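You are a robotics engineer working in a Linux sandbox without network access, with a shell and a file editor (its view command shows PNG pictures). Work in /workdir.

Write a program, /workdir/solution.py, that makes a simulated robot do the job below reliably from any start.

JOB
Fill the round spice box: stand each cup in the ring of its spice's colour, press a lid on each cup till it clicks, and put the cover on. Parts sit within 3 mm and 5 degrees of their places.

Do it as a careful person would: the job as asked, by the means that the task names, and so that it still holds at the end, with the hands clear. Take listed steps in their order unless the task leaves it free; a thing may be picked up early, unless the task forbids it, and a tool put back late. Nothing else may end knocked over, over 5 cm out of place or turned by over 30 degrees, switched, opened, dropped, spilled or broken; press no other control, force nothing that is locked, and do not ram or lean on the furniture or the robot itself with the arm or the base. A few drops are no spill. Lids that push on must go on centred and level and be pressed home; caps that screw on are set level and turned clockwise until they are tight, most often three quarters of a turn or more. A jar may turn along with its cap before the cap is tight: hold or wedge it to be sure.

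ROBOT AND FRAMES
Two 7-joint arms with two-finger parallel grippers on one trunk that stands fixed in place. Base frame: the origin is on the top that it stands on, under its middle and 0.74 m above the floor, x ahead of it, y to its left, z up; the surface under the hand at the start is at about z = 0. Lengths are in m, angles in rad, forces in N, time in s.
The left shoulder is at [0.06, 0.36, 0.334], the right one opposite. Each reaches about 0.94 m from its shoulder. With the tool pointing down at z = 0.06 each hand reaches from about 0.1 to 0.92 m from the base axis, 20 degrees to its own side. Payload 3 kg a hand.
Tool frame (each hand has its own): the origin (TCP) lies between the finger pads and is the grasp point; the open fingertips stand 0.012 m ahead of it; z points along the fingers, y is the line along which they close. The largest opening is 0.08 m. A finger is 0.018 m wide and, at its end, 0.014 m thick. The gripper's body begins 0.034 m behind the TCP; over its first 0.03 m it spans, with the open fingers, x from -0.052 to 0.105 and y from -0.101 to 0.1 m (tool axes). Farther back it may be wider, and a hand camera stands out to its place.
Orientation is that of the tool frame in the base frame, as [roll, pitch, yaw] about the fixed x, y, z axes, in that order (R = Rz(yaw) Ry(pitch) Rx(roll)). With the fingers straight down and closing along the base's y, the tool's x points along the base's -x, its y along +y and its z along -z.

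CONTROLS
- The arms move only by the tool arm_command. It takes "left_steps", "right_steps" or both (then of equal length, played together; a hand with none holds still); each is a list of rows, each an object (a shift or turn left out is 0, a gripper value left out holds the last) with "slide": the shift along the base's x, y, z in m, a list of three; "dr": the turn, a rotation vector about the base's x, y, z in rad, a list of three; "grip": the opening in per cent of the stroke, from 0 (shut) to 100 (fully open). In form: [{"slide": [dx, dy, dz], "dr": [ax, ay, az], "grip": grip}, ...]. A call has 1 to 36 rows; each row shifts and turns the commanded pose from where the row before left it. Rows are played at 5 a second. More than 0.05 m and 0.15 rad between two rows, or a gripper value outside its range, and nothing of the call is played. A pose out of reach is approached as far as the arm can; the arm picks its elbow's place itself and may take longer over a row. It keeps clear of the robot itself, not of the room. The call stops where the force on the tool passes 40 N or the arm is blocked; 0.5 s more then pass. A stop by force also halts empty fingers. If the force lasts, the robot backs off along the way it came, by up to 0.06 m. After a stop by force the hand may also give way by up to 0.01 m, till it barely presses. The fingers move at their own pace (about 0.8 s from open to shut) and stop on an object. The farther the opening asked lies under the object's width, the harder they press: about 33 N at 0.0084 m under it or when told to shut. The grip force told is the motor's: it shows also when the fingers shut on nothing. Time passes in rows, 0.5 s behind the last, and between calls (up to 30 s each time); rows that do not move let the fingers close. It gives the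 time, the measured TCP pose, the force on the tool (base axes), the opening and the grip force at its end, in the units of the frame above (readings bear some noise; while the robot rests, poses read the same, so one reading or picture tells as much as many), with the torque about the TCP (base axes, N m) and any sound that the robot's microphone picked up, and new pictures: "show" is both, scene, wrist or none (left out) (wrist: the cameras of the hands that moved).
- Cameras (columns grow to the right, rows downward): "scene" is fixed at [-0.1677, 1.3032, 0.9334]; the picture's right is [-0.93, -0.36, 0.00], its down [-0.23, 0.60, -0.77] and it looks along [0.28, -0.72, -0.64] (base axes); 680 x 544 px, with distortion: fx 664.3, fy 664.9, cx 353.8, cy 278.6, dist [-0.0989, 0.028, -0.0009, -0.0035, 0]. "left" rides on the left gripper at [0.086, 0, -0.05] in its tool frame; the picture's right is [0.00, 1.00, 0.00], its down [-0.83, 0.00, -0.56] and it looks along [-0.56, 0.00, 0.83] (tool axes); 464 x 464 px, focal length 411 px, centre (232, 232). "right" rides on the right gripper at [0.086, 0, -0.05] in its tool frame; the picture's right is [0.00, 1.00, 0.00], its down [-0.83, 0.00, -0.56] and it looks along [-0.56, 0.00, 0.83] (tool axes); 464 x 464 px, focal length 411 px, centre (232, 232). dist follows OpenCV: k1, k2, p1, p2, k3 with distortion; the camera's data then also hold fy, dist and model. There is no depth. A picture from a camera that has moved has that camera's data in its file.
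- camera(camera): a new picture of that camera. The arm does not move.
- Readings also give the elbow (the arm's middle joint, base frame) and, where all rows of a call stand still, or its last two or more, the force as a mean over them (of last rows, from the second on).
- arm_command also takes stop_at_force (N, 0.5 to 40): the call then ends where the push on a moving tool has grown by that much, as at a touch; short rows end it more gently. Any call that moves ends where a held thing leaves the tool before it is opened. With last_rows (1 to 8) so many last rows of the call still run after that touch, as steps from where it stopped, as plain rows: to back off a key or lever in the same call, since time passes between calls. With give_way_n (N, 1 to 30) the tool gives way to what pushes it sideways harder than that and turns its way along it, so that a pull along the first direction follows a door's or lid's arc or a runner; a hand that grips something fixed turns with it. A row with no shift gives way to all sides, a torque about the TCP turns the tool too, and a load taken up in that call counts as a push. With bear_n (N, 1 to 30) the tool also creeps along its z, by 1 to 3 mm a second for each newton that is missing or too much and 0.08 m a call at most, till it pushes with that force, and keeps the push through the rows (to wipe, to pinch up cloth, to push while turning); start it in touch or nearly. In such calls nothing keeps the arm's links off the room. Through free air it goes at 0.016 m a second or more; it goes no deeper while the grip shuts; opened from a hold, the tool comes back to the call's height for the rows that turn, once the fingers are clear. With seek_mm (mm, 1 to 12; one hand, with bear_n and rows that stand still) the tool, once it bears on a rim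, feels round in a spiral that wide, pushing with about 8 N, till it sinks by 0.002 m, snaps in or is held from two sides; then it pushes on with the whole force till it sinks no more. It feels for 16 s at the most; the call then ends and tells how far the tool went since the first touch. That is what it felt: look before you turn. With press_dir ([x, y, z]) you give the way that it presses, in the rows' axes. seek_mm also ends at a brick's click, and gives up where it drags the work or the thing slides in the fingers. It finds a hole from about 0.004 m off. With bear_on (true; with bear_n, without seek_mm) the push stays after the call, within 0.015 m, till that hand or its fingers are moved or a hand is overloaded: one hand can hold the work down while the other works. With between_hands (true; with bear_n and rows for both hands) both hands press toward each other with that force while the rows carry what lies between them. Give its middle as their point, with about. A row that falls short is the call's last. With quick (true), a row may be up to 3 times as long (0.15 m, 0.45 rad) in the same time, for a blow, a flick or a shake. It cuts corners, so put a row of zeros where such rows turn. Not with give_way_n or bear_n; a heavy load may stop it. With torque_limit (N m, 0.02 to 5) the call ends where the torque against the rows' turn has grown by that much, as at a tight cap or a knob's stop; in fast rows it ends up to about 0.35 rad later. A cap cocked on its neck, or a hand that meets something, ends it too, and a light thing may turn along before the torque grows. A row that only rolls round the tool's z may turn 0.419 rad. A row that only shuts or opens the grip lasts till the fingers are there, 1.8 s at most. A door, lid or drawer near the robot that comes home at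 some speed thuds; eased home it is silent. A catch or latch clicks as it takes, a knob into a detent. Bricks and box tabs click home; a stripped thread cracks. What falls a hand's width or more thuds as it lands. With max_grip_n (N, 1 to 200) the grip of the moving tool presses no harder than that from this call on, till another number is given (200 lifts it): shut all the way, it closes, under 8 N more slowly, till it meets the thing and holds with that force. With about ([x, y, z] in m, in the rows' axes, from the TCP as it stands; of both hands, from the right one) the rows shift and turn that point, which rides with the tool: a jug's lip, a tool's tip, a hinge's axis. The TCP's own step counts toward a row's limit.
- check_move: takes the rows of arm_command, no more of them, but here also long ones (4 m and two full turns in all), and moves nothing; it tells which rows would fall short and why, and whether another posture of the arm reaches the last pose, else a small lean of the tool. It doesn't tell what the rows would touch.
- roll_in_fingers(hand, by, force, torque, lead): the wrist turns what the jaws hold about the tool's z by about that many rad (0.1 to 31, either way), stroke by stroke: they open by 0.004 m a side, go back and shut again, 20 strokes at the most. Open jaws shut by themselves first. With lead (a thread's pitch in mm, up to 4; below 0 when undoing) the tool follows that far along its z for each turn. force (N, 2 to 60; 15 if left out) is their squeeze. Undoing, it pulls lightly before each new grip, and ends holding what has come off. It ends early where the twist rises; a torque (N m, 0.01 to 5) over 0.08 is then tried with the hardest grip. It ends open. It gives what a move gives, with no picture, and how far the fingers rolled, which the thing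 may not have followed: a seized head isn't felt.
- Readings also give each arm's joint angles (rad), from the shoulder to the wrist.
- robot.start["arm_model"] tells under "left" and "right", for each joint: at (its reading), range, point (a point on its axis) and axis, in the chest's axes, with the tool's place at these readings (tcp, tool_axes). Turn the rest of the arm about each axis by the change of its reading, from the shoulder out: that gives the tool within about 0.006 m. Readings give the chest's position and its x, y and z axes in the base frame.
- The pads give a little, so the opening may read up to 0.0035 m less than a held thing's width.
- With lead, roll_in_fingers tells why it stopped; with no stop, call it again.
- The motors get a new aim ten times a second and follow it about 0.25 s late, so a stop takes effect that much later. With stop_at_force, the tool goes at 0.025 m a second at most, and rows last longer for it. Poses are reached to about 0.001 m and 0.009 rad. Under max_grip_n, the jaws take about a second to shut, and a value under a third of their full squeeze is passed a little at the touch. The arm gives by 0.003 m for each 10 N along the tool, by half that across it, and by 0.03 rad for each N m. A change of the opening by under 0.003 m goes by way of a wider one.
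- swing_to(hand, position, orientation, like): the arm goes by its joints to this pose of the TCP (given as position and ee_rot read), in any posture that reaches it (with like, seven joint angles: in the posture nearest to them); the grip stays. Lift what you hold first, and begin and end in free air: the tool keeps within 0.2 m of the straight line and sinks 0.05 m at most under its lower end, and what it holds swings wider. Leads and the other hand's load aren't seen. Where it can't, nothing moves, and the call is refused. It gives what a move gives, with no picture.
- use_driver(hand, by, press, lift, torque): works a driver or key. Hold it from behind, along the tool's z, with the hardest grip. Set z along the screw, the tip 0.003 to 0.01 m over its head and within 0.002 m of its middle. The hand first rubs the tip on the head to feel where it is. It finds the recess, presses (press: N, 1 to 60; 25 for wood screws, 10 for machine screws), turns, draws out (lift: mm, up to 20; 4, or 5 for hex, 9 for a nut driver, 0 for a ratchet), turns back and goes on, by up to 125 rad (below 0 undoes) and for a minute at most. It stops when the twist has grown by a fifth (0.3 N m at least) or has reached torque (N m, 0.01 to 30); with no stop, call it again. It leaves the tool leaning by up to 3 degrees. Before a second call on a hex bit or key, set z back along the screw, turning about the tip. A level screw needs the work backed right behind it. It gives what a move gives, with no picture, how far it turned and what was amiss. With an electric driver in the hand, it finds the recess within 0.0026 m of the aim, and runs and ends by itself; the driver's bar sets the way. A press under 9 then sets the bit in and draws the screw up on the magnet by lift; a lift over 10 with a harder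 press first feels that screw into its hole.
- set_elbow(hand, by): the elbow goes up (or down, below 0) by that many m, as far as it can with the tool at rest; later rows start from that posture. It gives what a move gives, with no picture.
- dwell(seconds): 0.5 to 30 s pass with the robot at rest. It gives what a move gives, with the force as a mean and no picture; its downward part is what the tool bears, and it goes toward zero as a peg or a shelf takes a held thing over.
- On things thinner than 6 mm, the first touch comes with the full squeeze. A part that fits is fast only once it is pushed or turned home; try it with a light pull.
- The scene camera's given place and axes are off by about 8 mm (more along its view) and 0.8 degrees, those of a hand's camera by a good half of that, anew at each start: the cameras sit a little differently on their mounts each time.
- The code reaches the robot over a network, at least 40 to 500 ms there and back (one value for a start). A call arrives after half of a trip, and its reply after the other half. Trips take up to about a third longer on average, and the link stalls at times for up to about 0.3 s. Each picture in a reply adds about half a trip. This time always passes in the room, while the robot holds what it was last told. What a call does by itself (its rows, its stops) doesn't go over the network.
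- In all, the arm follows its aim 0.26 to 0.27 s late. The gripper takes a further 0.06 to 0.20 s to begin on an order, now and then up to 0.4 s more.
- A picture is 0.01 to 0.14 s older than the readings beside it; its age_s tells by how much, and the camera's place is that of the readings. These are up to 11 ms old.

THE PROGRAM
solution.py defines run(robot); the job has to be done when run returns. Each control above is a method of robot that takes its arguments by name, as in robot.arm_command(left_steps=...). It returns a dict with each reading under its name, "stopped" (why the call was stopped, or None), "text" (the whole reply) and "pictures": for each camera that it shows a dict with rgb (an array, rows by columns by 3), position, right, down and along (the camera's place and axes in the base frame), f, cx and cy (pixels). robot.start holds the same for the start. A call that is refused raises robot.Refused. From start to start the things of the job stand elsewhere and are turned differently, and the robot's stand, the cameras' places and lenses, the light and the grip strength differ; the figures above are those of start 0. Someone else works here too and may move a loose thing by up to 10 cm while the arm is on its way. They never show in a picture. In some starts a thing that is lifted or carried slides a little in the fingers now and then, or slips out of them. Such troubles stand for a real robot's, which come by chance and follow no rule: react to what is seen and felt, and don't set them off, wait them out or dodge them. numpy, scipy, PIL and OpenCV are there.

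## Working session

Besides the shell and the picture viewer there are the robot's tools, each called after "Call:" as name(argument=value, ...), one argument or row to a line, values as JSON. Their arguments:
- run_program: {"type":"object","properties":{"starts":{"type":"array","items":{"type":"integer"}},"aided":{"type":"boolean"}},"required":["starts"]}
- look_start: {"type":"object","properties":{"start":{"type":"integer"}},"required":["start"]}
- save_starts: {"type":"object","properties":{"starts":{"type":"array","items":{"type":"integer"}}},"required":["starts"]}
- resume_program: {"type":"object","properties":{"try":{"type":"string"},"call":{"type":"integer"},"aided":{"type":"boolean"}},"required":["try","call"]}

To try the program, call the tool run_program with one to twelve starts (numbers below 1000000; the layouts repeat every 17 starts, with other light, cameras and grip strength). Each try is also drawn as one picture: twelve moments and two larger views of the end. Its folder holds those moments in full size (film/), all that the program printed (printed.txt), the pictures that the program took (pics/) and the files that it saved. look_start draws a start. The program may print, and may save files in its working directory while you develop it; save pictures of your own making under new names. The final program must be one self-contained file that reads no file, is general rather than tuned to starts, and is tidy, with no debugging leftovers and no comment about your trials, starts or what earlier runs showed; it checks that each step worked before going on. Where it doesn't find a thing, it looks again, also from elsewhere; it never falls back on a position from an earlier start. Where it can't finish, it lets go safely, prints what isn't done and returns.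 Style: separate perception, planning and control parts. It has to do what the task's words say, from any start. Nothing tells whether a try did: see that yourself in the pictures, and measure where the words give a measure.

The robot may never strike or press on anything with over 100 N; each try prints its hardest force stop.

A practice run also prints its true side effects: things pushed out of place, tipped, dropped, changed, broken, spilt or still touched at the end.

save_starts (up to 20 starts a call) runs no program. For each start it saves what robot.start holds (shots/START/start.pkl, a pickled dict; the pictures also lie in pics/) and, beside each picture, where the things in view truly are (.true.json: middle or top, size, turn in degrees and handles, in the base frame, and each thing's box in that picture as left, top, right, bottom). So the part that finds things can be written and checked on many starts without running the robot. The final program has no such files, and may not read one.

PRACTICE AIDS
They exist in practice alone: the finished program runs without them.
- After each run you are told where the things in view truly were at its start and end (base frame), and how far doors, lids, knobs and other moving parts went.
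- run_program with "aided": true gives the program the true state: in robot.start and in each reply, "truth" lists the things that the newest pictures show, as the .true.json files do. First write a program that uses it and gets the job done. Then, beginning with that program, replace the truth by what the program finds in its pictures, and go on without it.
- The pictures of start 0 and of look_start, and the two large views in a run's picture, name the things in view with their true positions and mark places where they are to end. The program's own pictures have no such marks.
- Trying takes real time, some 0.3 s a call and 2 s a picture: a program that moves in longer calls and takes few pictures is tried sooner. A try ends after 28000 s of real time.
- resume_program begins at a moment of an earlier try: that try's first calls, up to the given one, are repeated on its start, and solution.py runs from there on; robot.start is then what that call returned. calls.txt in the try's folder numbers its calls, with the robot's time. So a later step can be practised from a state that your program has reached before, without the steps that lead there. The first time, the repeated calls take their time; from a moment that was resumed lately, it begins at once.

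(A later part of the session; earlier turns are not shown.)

Call:
run_program(
  starts=[100,101,102,103,104,105,106,107,108,109,110,111],
  aided=false,
)

```text
start 100: the program ran to its end; ended at 953 s after 578 calls; force stops 0; side effects: none; picture: runs/027_start100/film.png
truly, at the start (base frame, m): round spice box middle [0.327, -0.049, 0.018], turned -89.0 degrees; salt cup middle [0.397, -0.276, 0.02], turned -148.0 degrees; turmeric cup middle [0.302, -0.261, 0.02], turned 97.0 degrees; chilli cup middle [0.162, -0.138, 0.02], turned -9.0 degrees; cardamom cup middle [0.255, -0.372, 0.02], turned 8.0 degrees; pepper cup middle [0.488, -0.489, 0.02], turned 125.0 degrees; coriander cup middle [0.108, -0.05, 0.02], turned -149.0 degrees; cinnamon cup middle [0.531, -0.327, 0.02], turned 71.0 degrees; box cover middle [0.404, 0.224, 0.028], turned 88.0 degrees; cup lid middle [0.41, -0.364, 0.006], turned -42.0 degrees; cup lid middle [0.381, -0.464, 0.006], turned 76.0 degrees; cup lid middle [0.042, 0.237, 0.006], turned -146.0 degrees; cup lid middle [0.186, -0.22, 0.006], turned -19.0 degrees; cup lid middle [0.162, 0.25, 0.006], turned 65.0 degrees; cup lid middle [0.154, 0.144, 0.006], turned -46.0 degrees; cup lid middle [0.243, 0.299, 0.006], turned 72.0 degrees
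truly, at the end (base frame, m): round spice box middle [0.326, -0.049, 0.018], turned -89.0 degrees; salt cup middle [0.325, -0.049, 0.024], turned -132.0 degrees; turmeric cup middle [0.27, -0.018, 0.024], turned 129.0 degrees; chilli cup middle [0.271, -0.082, 0.024], turned 60.0 degrees; cardamom cup middle [0.328, -0.111, 0.024], turned 62.0 degrees; pepper cup middle [0.382, -0.08, 0.024], turned -166.0 degrees; coriander cup middle [0.381, -0.016, 0.024], turned -68.0 degrees; cinnamon cup middle [0.324, 0.015, 0.024], turned 141.0 degrees; box cover middle [0.325, -0.049, 0.054], turned 166.0 degrees; cup lid middle [0.325, -0.049, 0.043], turned -24.0 degrees; cup lid middle [0.328, -0.111, 0.043], turned 137.0 degrees; cup lid middle [0.271, -0.082, 0.043], turned -179.0 degrees; cup lid middle [0.27, -0.018, 0.043], turned -47.0 degrees; cup lid middle [0.381, -0.016, 0.043], turned 21.0 degrees; cup lid middle [0.324, 0.015, 0.043], turned -90.0 degrees; cup lid middle [0.382, -0.08, 0.043], turned -16.0 degrees
lid: it isn't where it was seen
lid: it has left the fingers
Done.

start 101: the program ran to its end; ended at 901 s after 555 calls; force stops 0; side effects: none; picture: runs/027_start101/film.png
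truly, at the start (base frame, m): round spice box middle [0.323, 0.035, 0.018], turned -85.0 degrees; salt cup middle [0.5, -0.204, 0.02], turned 89.0 degrees; turmeric cup middle [0.426, -0.249, 0.02], turned -76.0 degrees; chilli cup middle [0.163, -0.147, 0.02], turned 93.0 degrees; cardamom cup middle [0.265, -0.304, 0.02], turned -153.0 degrees; pepper cup middle [0.337, -0.189, 0.02], turned 110.0 degrees; coriander cup middle [0.559, -0.346, 0.02], turned -149.0 degrees; cinnamon cup middle [0.513, 0.026, 0.02], turned -143.0 degrees; box cover middle [0.372, 0.302, 0.028], turned 97.0 degrees; cup lid middle [0.424, -0.164, 0.006], turned 122.0 degrees; cup lid middle [0.443, -0.361, 0.006], turned -40.0 degrees; cup lid middle [0.199, 0.45, 0.006], turned -44.0 degrees; cup lid middle [0.197, 0.284, 0.006], turned 91.0 degrees; cup lid middle [0.298, 0.489, 0.006], turned -11.0 degrees; leaflet middle [0.666, 0.002, 0.133], turned -90.0 degrees; narrow sleeve middle [0.41, -0.48, 0.036], turned 90.0 degrees
truly, at the end (base frame, m): round spice box middle [0.323, 0.034, 0.018], turned -85.0 degrees; salt cup middle [0.323, 0.033, 0.024], turned 134.0 degrees; turmeric cup middle [0.265, 0.062, 0.024], turned -43.0 degrees; chilli cup middle [0.27, -0.002, 0.024], turned 99.0 degrees; cardamom cup middle [0.328, -0.03, 0.024], turned -104.0 degrees; pepper cup middle [0.38, 0.007, 0.024], turned 123.0 degrees; coriander cup middle [0.375, 0.069, 0.024], turned -137.0 degrees; cinnamon cup middle [0.317, 0.098, 0.024], turned -48.0 degrees; box cover middle [0.323, 0.034, 0.054], turned 65.0 degrees; cup lid middle [0.323, 0.033, 0.043], turned 128.0 degrees; cup lid middle [0.265, 0.062, 0.043], turned -88.0 degrees; cup lid middle [0.27, -0.002, 0.043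], turned 62.0 degrees; cup lid middle [0.328, -0.03, 0.043], turned 140.0 degrees; cup lid middle [0.317, 0.098, 0.043], turned -151.0 degrees; cup lid middle [0.375, 0.069, 0.043], turned 50.0 degrees; cup lid middle [0.38, 0.007, 0.043], turned -74.0 degrees
Done.

start 102: the program ran to its end; ended at 1336 s after 654 calls; force stops 0; side effects: none; picture: runs/027_start102/film.png
truly, at the start (base frame, m): round spice box middle [0.335, 0.34, 0.018], turned -90.0 degrees; salt cup middle [0.402, -0.059, 0.02], turned -122.0 degrees; turmeric cup middle [0.238, 0.15, 0.02], turned -154.0 degrees; chilli cup middle [0.33, 0.177, 0.02], turned -74.0 degrees; pepper cup middle [0.231, -0.073, 0.02], turned -6.0 degrees; coriander cup middle [0.319, -0.027, 0.02], turned 123.0 degrees; cinnamon cup middle [0.432, 0.102, 0.02], turned 0.0 degrees; box cover middle [0.4, 0.626, 0.028], turned 95.0 degrees; cup lid middle [0.3, 0.07, 0.006], turned 165.0 degrees; cup lid middle [0.507, 0.371, 0.006], turned -169.0 degrees; cup lid middle [0.229, 0.524, 0.006], turned 75.0 degrees; cup lid middle [0.097, 0.703, 0.006], turned 14.0 degrees; cup lid middle [0.153, 0.452, 0.006], turned 169.0 degrees; cup lid middle [0.213, 0.687, 0.006], turned -34.0 degrees; leaflet middle [0.656, 0.356, 0.133], turned -91.0 degrees; narrow sleeve middle [0.41, -0.18, 0.036], turned 90.0 degrees
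truly, at the end (base frame, m): round spice box middle [0.335, 0.341, 0.018], turned -90.0 degrees; salt cup middle [0.335, 0.341, 0.024], turned -158.0 degrees; turmeric cup middle [0.28, 0.373, 0.024], turned 131.0 degrees; chilli cup middle [0.281, 0.31, 0.024], turned -82.0 degrees; cardamom cup middle [0.335, 0.276, 0.024], turned 13.0 degrees; pepper cup middle [0.391, 0.309, 0.024], turned -88.0 degrees; coriander cup middle [0.391, 0.373, 0.024], turned -139.0 degrees; cinnamon cup middle [0.335, 0.405, 0.024], turned 31.0 degrees; box cover middle [0.336, 0.341, 0.054], turned 13.0 degrees; cup lid middle [0.391, 0.373, 0.043], turned -174.0 degrees; cup lid middle [0.335, 0.341, 0.043], turned -141.0 degrees; cup lid middle [0.28, 0.373, 0.043], turned -107.0 degrees; cup lid middle [0.335, 0.276, 0.043], turned -37.0 degrees; cup lid middle [0.335, 0.405, 0.043], turned -68.0 degrees; cup lid middle [0.281, 0.31, 0.043], turned 48.0 degrees; cup lid middle [0.391, 0.309, 0.043], turned -146.0 degrees
Done.

start 103: the program ran to its end; ended at 1080 s after 648 calls; force stops 0; side effects: none; picture: runs/027_start103/film.png
truly, at the start (base frame, m): round spice box middle [0.334, 0.009, 0.018], turned -92.0 degrees; salt cup middle [0.285, -0.212, 0.02], turned -39.0 degrees; turmeric cup middle [0.235, -0.377, 0.02], turned 62.0 degrees; chilli cup middle [0.121, -0.244, 0.02], turned 61.0 degrees; cardamom cup middle [0.495, -0.046, 0.02], turned -175.0 degrees; pepper cup middle [0.126, -0.065, 0.02], turned -103.0 degrees; coriander cup middle [0.513, 0.087, 0.02], turned -146.0 degrees; cinnamon cup middle [0.515, -0.17, 0.02], turned -116.0 degrees; box cover middle [0.426, 0.269, 0.028], turned 89.0 degrees; cup lid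 middle [0.206, -0.213, 0.006], turned -169.0 degrees; cup lid middle [0.453, -0.273, 0.006], turned 86.0 degrees; cup lid middle [0.234, 0.365, 0.006], turned -11.0 degrees; cup lid middle [0.121, 0.077, 0.006], turned 10.0 degrees; cup lid middle [0.247, 0.269, 0.006], turned 180.0 degrees; cup lid middle [0.326, 0.458, 0.006], turned -128.0 degrees; cup lid middle [0.037, 0.156, 0.006], turned -89.0 degrees
truly, at the end (base frame, m): round spice box middle [0.333, 0.008, 0.018], turned -92.0 degrees; salt cup middle [0.332, 0.008, 0.024], turned -21.0 degrees; turmeric cup middle [0.279, 0.042, 0.024], turned -33.0 degrees; chilli cup middle [0.277, -0.021, 0.024], turned 81.0 degrees; cardamom cup middle [0.331, -0.056, 0.024], turned 123.0 degrees; pepper cup middle [0.387, -0.026, 0.024], turned -68.0 degrees; coriander cup middle [0.389, 0.039, 0.024], turned -123.0 degrees; cinnamon cup middle [0.335, 0.071, 0.024], turned -12.0 degrees; box cover middle [0.332, 0.008, 0.054], turned 73.0 degrees; cup lid middle [0.335, 0.071, 0.043], turned 143.0 degrees; cup lid middle [0.332, 0.008, 0.043], turned 122.0 degrees; cup lid middle [0.389, 0.039, 0.043], turned -119.0 degrees; cup lid middle [0.279, 0.042, 0.043], turned -47.0 degrees; cup lid middle [0.331, -0.056, 0.043], turned -115.0 degrees; cup lid middle [0.277, -0.021, 0.043], turned 49.0 degrees; cup lid middle [0.387, -0.026, 0.043], turned -115.0 degrees
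coriander cup: it has left the fingers
turmeric cup: it has left the fingers
Done.

start 104: the program ran to its end; ended at 1010 s after 621 calls; force stops 0; side effects: none; picture: runs/027_start104/film.png
truly, at the start (base frame, m): round spice box middle [0.367, -0.062, 0.018], turned -86.0 degrees; salt cup middle [0.377, -0.319, 0.02], turned 112.0 degrees; turmeric cup middle [0.304, -0.473, 0.02], turned -118.0 degrees; chilli cup middle [0.253, -0.227, 0.02], turned -108.0 degrees; cardamom cup middle [0.46, -0.224, 0.02], turned 55.0 degrees; pepper cup middle [0.163, -0.163, 0.02], turned 45.0 degrees; coriander cup middle [0.281, -0.343, 0.02], turned 4.0 degrees; cinnamon cup middle [0.474, -0.432, 0.02], turned 141.0 degrees; box cover middle [0.41, 0.195, 0.028], turned 84.0 degrees; cup lid middle [0.355, -0.229, 0.006], turned 24.0 degrees; cup lid middle [0.202, 0.061, 0.006], turned 115.0 degrees; cup lid middle [0.198, -0.022, 0.006], turned -145.0 degrees; cup lid middle [0.47, 0.355, 0.006], turned 178.0 degrees; cup lid middle [0.148, 0.264, 0.006], turned 161.0 degrees; leaflet middle [0.651, -0.034, 0.133], turned -91.0 degrees; steel post middle [0.33, -0.59, 0.072], turned 90.0 degrees
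truly, at the end (base frame, m): round spice box middle [0.367, -0.062, 0.018], turned -86.0 degrees; salt cup middle [0.368, -0.062, 0.024], turned 172.0 degrees; turmeric cup middle [0.31, -0.035, 0.024], turned -2.0 degrees; chilli cup middle [0.315, -0.098, 0.024], turned -97.0 degrees; cardamom cup middle [0.37, -0.126, 0.024], turned -15.0 degrees; pepper cup middle [0.423, -0.091, 0.024], turned 86.0 degrees; coriander cup middle [0.42, -0.028, 0.024], turned -45.0 degrees; cinnamon cup middle [0.362, 0.001, 0.024], turned -133.0 degrees; box cover middle [0.366, -0.063, 0.054], turned 58.0 degrees; cup lid middle [0.368, -0.062, 0.043], turned 63.0 degrees; cup lid middle [0.37, -0.126, 0.043], turned -40.0 degrees; cup lid middle [0.315, -0.098, 0.043], turned 89.0 degrees; cup lid middle [0.42, -0.028, 0.043], turned -127.0 degrees; cup lid middle [0.423, -0.091, 0.043], turned 107.0 degrees; cup lid middle [0.31, -0.035, 0.043], turned 37.0 degrees; cup lid middle [0.362, 0.001, 0.043], turned 142.0 degrees
truly, parts that move: brown mailer right lid wing turns from 90 (shut) to 0 (open) degrees: 0 at the start, 0 to 0 on the way, 0 at the end; brown mailer right back ear turns from 90 (shut) to 0 (open) degrees: 0 at the start, 0 to 0 on the way, 0 at the end
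salt cup: it isn't where it was seen
Done.

start 105: the program ran to its end; ended at 1170 s after 657 calls; force stops 0; side effects: none; picture: runs/027_start105/film.png
truly, at the start (base frame, m): round spice box middle [0.339, 0.336, 0.018], turned -3.0 degrees; salt cup middle [0.283, -0.066, 0.02], turned -137.0 degrees; turmeric cup middle [0.147, 0.17, 0.02], turned 173.0 degrees; chilli cup middle [0.326, 0.045, 0.02], turned 156.0 degrees; cardamom cup middle [0.339, 0.162, 0.02], turned -91.0 degrees; pepper cup middle [0.189, -0.086, 0.02], turned -157.0 degrees; coriander cup middle [0.504, 0.264, 0.02], turned 130.0 degrees; cinnamon cup middle [0.404, 0.08, 0.02], turned -75.0 degrees; box cover middle [0.385, 0.597, 0.028], turned 91.0 degrees; cup lid middle [0.195, 0.048, 0.006], turned 48.0 degrees; cup lid middle [0.448, 0.168, 0.006], turned 71.0 degrees; cup lid middle [0.22, 0.509, 0.006], turned -138.0 degrees; cup lid middle [0.515, 0.396, 0.006], turned -86.0 degrees; cup lid middle [0.134, 0.738, 0.006], turned 61.0 degrees; leaflet middle [0.664, 0.329, 0.133], turned -90.0 degrees; narrow sleeve middle [0.41, -0.18, 0.036], turned 90.0 degrees
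truly, at the end (base frame, m): round spice box middle [0.338, 0.336, 0.018], turned -2.0 degrees; salt cup middle [0.338, 0.337, 0.024], turned 165.0 degrees; turmeric cup middle [0.304, 0.282, 0.024], turned 133.0 degrees; chilli cup middle [0.367, 0.281, 0.024], turned 131.0 degrees; cardamom cup middle [0.402, 0.333, 0.024], turned -17.0 degrees; pepper cup middle [0.371, 0.39, 0.024], turned 14.0 degrees; coriander cup middle [0.308, 0.392, 0.024], turned -134.0 degrees; cinnamon cup middle [0.275, 0.338, 0.024], turned -82.0 degrees; box cover middle [0.337, 0.336, 0.054], turned -46.0 degrees; cup lid middle [0.338, 0.337, 0.043], turned 50.0 degrees; cup lid middle [0.275, 0.338, 0.043], turned 94.0 degrees; cup lid middle [0.304, 0.282, 0.043], turned 107.0 degrees; cup lid middle [0.367, 0.281, 0.043], turned -66.0 degrees; cup lid middle [0.308, 0.392, 0.043], turned -84.0 degrees; cup lid middle [0.402, 0.333, 0.043], turned 100.0 degrees; cup lid middle [0.371, 0.39, 0.043], turned -46.0 degrees
salt cup: it isn't where it was seen
cover: things aren't placed as they were
Done.

start 106: the program ran to its end; ended at 1068 s after 591 calls; force stops 0; side effects: none; picture: runs/027_start106/film.png
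truly, at the start (base frame, m): round spice box middle [0.422, 0.237, 0.018], turned -11.0 degrees; salt cup middle [0.252, -0.182, 0.02], turned 158.0 degrees; turmeric cup middle [0.187, -0.016, 0.02], turned -23.0 degrees; chilli cup middle [0.063, 0.155, 0.02], turned -58.0 degrees; cardamom cup middle [0.234, 0.076, 0.02], turned 113.0 degrees; pepper cup middle [0.105, 0.001, 0.02], turned -170.0 degrees; coriander cup middle [0.504, -0.124, 0.02], turned 72.0 degrees; cinnamon cup middle [0.488, 0.057, 0.02], turned -166.0 degrees; box cover middle [0.358, 0.519, 0.028], turned 86.0 degrees; cup lid middle [0.339, 0.042, 0.006], turned 59.0 degrees; cup lid middle [0.306, -0.101, 0.006], turned -60.0 degrees; cup lid middle [0.18, 0.444, 0.006], turned 96.0 degrees; cup lid middle [0.193, 0.255, 0.006], turned -88.0 degrees; cup lid middle [0.315, 0.687, 0.006], turned -80.0 degrees; cup lid middle [0.418, 0.696, 0.006], turned 129.0 degrees; leaflet middle [0.667, 0.258, 0.133], turned -90.0 degrees
truly, at the end (base frame, m): round spice box middle [0.422, 0.24, 0.018], turned -11.0 degrees; salt cup middle [0.421, 0.241, 0.024], turned 110.0 degrees; turmeric cup middle [0.38, 0.193, 0.024], turned -11.0 degrees; chilli cup middle [0.441, 0.18, 0.024], turned -50.0 degrees; cardamom cup middle [0.484, 0.228, 0.024], turned -27.0 degrees; pepper cup middle [0.463, 0.289, 0.024], turned 102.0 degrees; coriander cup middle [0.4, 0.301, 0.024], turned 90.0 degrees; cinnamon cup middle [0.359, 0.253, 0.024], turned 163.0 degrees; box cover middle [0.421, 0.241, 0.054], turned 60.0 degrees; cup lid middle [0.421, 0.241, 0.043], turned 69.0 degrees; cup lid middle [0.463, 0.289, 0.043], turned 131.0 degrees; cup lid middle [0.359, 0.253, 0.043], turned -33.0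 degrees; cup lid middle [0.4, 0.301, 0.043], turned -123.0 degrees; cup lid middle [0.441, 0.18, 0.043], turned -17.0 degrees; cup lid middle [0.38, 0.193, 0.043], turned -180.0 degrees; cup lid middle [0.484, 0.228, 0.043], turned 71.0 degrees
truly, parts that move: brown mailer right lid wing turns from 90 (shut) to 0 (open) degrees: 0 at the start, 0 to 0 on the way, 0 at the end
Done.

start 107: the program ran to its end; ended at 983 s after 585 calls; force stops 0; side effects: none; picture: runs/027_start107/film.png
truly, at the start (base frame, m): round spice box middle [0.335, 0.44, 0.018], turned -90.0 degrees; salt cup middle [0.456, 0.1, 0.02], turned -79.0 degrees; turmeric cup middle [0.363, 0.241, 0.02], turned -161.0 degrees; chilli cup middle [0.105, 0.106, 0.02], turned -159.0 degrees; cardamom cup middle [0.294, 0.08, 0.02], turned 149.0 degrees; pepper cup middle [0.181, 0.483, 0.02], turned -94.0 degrees; coriander cup middle [0.152, 0.233, 0.02], turned -118.0 degrees; cinnamon cup middle [0.502, 0.329, 0.02], turned 27.0 degrees; box cover middle [0.425, 0.678, 0.028], turned 93.0 degrees; cup lid middle [0.502, 0.469, 0.006], turned 57.0 degrees; cup lid middle [0.464, 0.213, 0.006], turned -164.0 degrees; cup lid middle [0.053, 0.596, 0.006], turned -15.0 degrees; cup lid middle [0.27, 0.225, 0.006], turned -87.0 degrees; cup lid middle [0.174, 0.615, 0.006], turned -110.0 degrees; cup lid middle [0.12, 0.764, 0.006], turned 25.0 degrees; cup lid middle [0.341, 0.853, 0.006], turned 25.0 degrees
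truly, at the end (base frame, m): round spice box middle [0.335, 0.44, 0.018], turned -90.0 degrees; salt cup middle [0.334, 0.441, 0.024], turned 41.0 degrees; turmeric cup middle [0.279, 0.472, 0.024], turned -138.0 degrees; chilli cup middle [0.279, 0.408, 0.024], turned -34.0 degrees; cardamom cup middle [0.334, 0.377, 0.024], turned 164.0 degrees; pepper cup middle [0.389, 0.409, 0.024], turned -126.0 degrees; coriander cup middle [0.39, 0.471, 0.024], turned 2.0 degrees; cinnamon cup middle [0.335, 0.504, 0.024], turned -32.0 degrees; box cover middle [0.335, 0.441, 0.054], turned 74.0 degrees; cup lid middle [0.39, 0.471, 0.043], turned 102.0 degrees; cup lid middle [0.334, 0.441, 0.043], turned -133.0 degrees; cup lid middle [0.335, 0.504, 0.043], turned -140.0 degrees; cup lid middle [0.334, 0.377, 0.043], turned -79.0 degrees; cup lid middle [0.389, 0.409, 0.043], turned 167.0 degrees; cup lid middle [0.279, 0.472, 0.043], turned 3.0 degrees; cup lid middle [0.279, 0.408, 0.043], turned -23.0 degrees
truly, parts that move: brown mailer right outer wall turns from 90 (shut) to 0 (open) degrees: -0 at the start, -0 to -0 on the way, -0 at the end
Done.

start 108: the program ran to its end; ended at 1033 s after 577 calls; force stops 0; side effects: none; picture: runs/027_start108/film.png
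truly, at the start (base frame, m): round spice box middle [0.335, -0.063, 0.018], turned -85.0 degrees; salt cup middle [0.346, -0.231, 0.02], turned -131.0 degrees; turmeric cup middle [0.506, -0.082, 0.02], turned -71.0 degrees; cardamom cup middle [0.325, -0.352, 0.02], turned -88.0 degrees; pepper cup middle [0.265, -0.255, 0.02], turned 62.0 degrees; coriander cup middle [0.434, -0.248, 0.02], turned 99.0 degrees; cinnamon cup middle [0.474, -0.345, 0.02], turned 153.0 degrees; box cover middle [0.414, 0.178, 0.028], turned 91.0 degrees; cup lid middle [0.482, -0.448, 0.006], turned 170.0 degrees; cup lid middle [0.329, -0.496, 0.006], turned 128.0 degrees; cup lid middle [0.137, 0.105, 0.006], turned 100.0 degrees; cup lid middle [0.244, 0.119, 0.006], turned -51.0 degrees; cup lid middle [0.195, 0.324, 0.006], turned 22.0 degrees; cup lid middle [0.07, 0.217, 0.006], turned 144.0 degrees; cup lid middle [0.306, 0.347, 0.006], turned 157.0 degrees; leaflet middle [0.654, -0.099, 0.133], turned -89.0 degrees
truly, at the end (base frame, m): round spice box middle [0.335, -0.063, 0.018], turned -85.0 degrees; salt cup middle [0.336, -0.063, 0.024], turned -135.0 degrees; turmeric cup middle [0.278, -0.036, 0.024], turned 85.0 degrees; chilli cup middle [0.283, -0.1, 0.024], turned 155.0 degrees; cardamom cup middle [0.341, -0.127, 0.024], turned -84.0 degrees; pepper cup middle [0.393, -0.091, 0.024], turned 73.0 degrees; coriander cup middle [0.388, -0.026, 0.024], turned 111.0 degrees; cinnamon cup middle [0.33, 0.0, 0.024], turned -160.0 degrees; box cover middle [0.336, -0.064, 0.054], turned 66.0 degrees; cup lid middle [0.393, -0.091, 0.043], turned -146.0 degrees; cup lid middle [0.388, -0.026, 0.043], turned 102.0 degrees; cup lid middle [0.336, -0.063, 0.043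], turned 67.0 degrees; cup lid middle [0.278, -0.036, 0.043], turned -29.0 degrees; cup lid middle [0.283, -0.1, 0.043], turned 76.0 degrees; cup lid middle [0.33, 0.0, 0.043], turned 161.0 degrees; cup lid middle [0.341, -0.127, 0.043], turned -19.0 degrees
salt cup: it isn't where it was seen
lid: it has left the fingers
lid: it has left the fingers
Done.

start 109: the program ran to its end; ended at 1203 s after 729 calls; force stops 0; side effects: none; picture: runs/027_start109/film.png
truly, at the start (base frame, m): round spice box middle [0.323, 0.347, 0.018], turned -91.0 degrees; salt cup middle [0.523, -0.014, 0.02], turned -27.0 degrees; turmeric cup middle [0.18, -0.071, 0.02], turned 13.0 degrees; chilli cup middle [0.116, 0.238, 0.02], turned -131.0 degrees; cardamom cup middle [0.423, -0.101, 0.02], turned 159.0 degrees; pepper cup middle [0.387, 0.141, 0.02], turned 111.0 degrees; coriander cup middle [0.448, 0.049, 0.02], turned 173.0 degrees; cinnamon cup middle [0.478, 0.262, 0.02], turned -9.0 degrees; box cover middle [0.4, 0.598, 0.028], turned 90.0 degrees; cup lid middle [0.265, 0.148, 0.006], turned 160.0 degrees; cup lid middle [0.148, 0.475, 0.006], turned -132.0 degrees; cup lid middle [0.134, 0.619, 0.006], turned -113.0 degrees; cup lid middle [0.472, 0.753, 0.006], turned 168.0 degrees; cup lid middle [0.175, 0.721, 0.006], turned 68.0 degrees; cup lid middle [0.36, 0.759, 0.006], turned 120.0 degrees; leaflet middle [0.654, 0.355, 0.133], turned -92.0 degrees
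truly, at the end (base frame, m): round spice box middle [0.323, 0.347, 0.018], turned -91.0 degrees; salt cup middle [0.323, 0.348, 0.024], turned 37.0 degrees; turmeric cup middle [0.269, 0.381, 0.024], turned -77.0 degrees; chilli cup middle [0.267, 0.317, 0.024], turned -95.0 degrees; cardamom cup middle [0.322, 0.284, 0.024], turned 169.0 degrees; pepper cup middle [0.377, 0.313, 0.024], turned -166.0 degrees; coriander cup middle [0.378, 0.378, 0.024], turned -143.0 degrees; cinnamon cup middle [0.324, 0.411, 0.024], turned 57.0 degrees; box cover middle [0.323, 0.347, 0.054], turned 16.0 degrees; cup lid middle [0.324, 0.411, 0.043], turned 133.0 degrees; cup lid middle [0.323, 0.348, 0.043], turned -174.0 degrees; cup lid middle [0.269, 0.381, 0.043], turned 124.0 degrees; cup lid middle [0.267, 0.317, 0.043], turned 82.0 degrees; cup lid middle [0.322, 0.284, 0.043], turned 137.0 degrees; cup lid middle [0.378, 0.378, 0.043], turned 16.0 degrees; cup lid middle [0.377, 0.313, 0.043], turned -2.0 degrees
cardamom cup: it isn't where it was seen
Done.

start 110: the program ran to its end; ended at 1013 s after 610 calls; force stops 0; side effects: none; picture: runs/027_start110/film.png
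truly, at the start (base frame, m): round spice box middle [0.335, -0.06, 0.018], turned -90.0 degrees; salt cup middle [0.249, -0.285, 0.02], turned 42.0 degrees; turmeric cup middle [0.197, -0.419, 0.02], turned -65.0 degrees; chilli cup middle [0.49, -0.183, 0.02], turned 9.0 degrees; cardamom cup middle [0.335, -0.304, 0.02], turned 102.0 degrees; pepper cup middle [0.466, -0.38, 0.02], turned 99.0 degrees; coriander cup middle [0.312, -0.209, 0.02], turned 85.0 degrees; cinnamon cup middle [0.476, -0.257, 0.02], turned 180.0 degrees; box cover middle [0.409, 0.194, 0.028], turned 86.0 degrees; cup lid middle [0.169, -0.23, 0.006], turned -15.0 degrees; cup lid middle [0.315, -0.433, 0.006], turned -49.0 degrees; cup lid middle [0.168, 0.133, 0.006], turned 113.0 degrees; cup lid middle [0.129, -0.085, 0.006], turned -69.0 degrees; cup lid middle [0.249, 0.388, 0.006], turned 11.0 degrees; cup lid middle [0.245, 0.293, 0.006], turned 99.0 degrees; cup lid middle [0.171, 0.27, 0.006], turned 11.0 degrees
truly, at the end (base frame, m): round spice box middle [0.334, -0.061, 0.018], turned -90.0 degrees; salt cup middle [0.334, -0.061, 0.024], turned 79.0 degrees; turmeric cup middle [0.279, -0.028, 0.024], turned -25.0 degrees; chilli cup middle [0.279, -0.091, 0.024], turned 53.0 degrees; cardamom cup middle [0.334, -0.123, 0.024], turned 102.0 degrees; pepper cup middle [0.389, -0.094, 0.024], turned 127.0 degrees; coriander cup middle [0.389, -0.029, 0.024], turned 40.0 degrees; cinnamon cup middle [0.334, 0.004, 0.024], turned -144.0 degrees; box cover middle [0.334, -0.061, 0.054], turned 113.0 degrees; cup lid middle [0.279, -0.091, 0.043], turned -7.0 degrees; cup lid middle [0.334, -0.061, 0.043], turned 109.0 degrees; cup lid middle [0.389, -0.029, 0.043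], turned 94.0 degrees; cup lid middle [0.279, -0.028, 0.043], turned -54.0 degrees; cup lid middle [0.334, 0.004, 0.043], turned -34.0 degrees; cup lid middle [0.389, -0.094, 0.043], turned -44.0 degrees; cup lid middle [0.334, -0.123, 0.043], turned 139.0 degrees
cover: it didn't go home
Done.

start 111: the program ran to its end; ended at 1556 s after 813 calls; force stops 0; side effects: none; picture: runs/027_start111/film.png
truly, at the start (base frame, m): round spice box middle [0.323, 0.35, 0.018], turned -83.0 degrees; salt cup middle [0.211, -0.013, 0.02], turned -165.0 degrees; turmeric cup middle [0.377, 0.034, 0.02], turned 149.0 degrees; chilli cup middle [0.371, 0.173, 0.02], turned 176.0 degrees; cardamom cup middle [0.274, 0.069, 0.02], turned 73.0 degrees; coriander cup middle [0.484, 0.439, 0.02], turned 175.0 degrees; cinnamon cup middle [0.492, 0.14, 0.02], turned -70.0 degrees; box cover middle [0.419, 0.597, 0.028], turned 91.0 degrees; cup lid middle [0.475, -0.006, 0.006], turned -78.0 degrees; cup lid middle [0.247, 0.186, 0.006], turned -6.0 degrees; cup lid middle [0.257, 0.571, 0.006], turned 13.0 degrees; cup lid middle [0.132, 0.208, 0.006], turned -81.0 degrees; cup lid middle [0.072, 0.72, 0.006], turned 90.0 degrees; cup lid middle [0.147, 0.573, 0.006], turned 126.0 degrees; cup lid middle [0.2, 0.764, 0.006], turned 105.0 degrees; leaflet middle [0.663, 0.3, 0.133], turned -89.0 degrees
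truly, at the end (base frame, m): round spice box middle [0.322, 0.35, 0.018], turned -83.0 degrees; salt cup middle [0.322, 0.35, 0.024], turned 82.0 degrees; turmeric cup middle [0.264, 0.376, 0.024], turned 101.0 degrees; chilli cup middle [0.271, 0.311, 0.024], turned 102.0 degrees; cardamom cup middle [0.329, 0.287, 0.024], turned 30.0 degrees; pepper cup middle [0.381, 0.326, 0.024], turned 44.0 degrees; coriander cup middle [0.373, 0.388, 0.024], turned -145.0 degrees; cinnamon cup middle [0.315, 0.414, 0.024], turned 0.0 degrees; box cover middle [0.323, 0.35, 0.054], turned 47.0 degrees; cup lid middle [0.322, 0.35, 0.043], turned -78.0 degrees; cup lid middle [0.271, 0.311, 0.043], turned -35.0 degrees; cup lid middle [0.381, 0.326, 0.043], turned -63.0 degrees; cup lid middle [0.329, 0.287, 0.043], turned -93.0 degrees; cup lid middle [0.264, 0.376, 0.043], turned 34.0 degrees; cup lid middle [0.373, 0.388, 0.043], turned -47.0 degrees; cup lid middle [0.315, 0.414, 0.043], turned -19.0 degrees
salt cup: it has left the fingers
cardamom cup: it has left the fingers
coriander cup: it isn't where it was seen
Done.
```

```bash
cd /workdir; ls; cmp solution.py dev/final027.py && echo same; wc -l solution.py; ls runs | tail -15
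```

```text
__pycache__
dev
pics
runs
shots
solution.py
start0
same
2067 solution.py
024_start36
025_start34
026_start34
027_start100
027_start101
027_start102
027_start103
027_start104
027_start105
027_start106
027_start107
027_start108
027_start109
027_start110
027_start111
```

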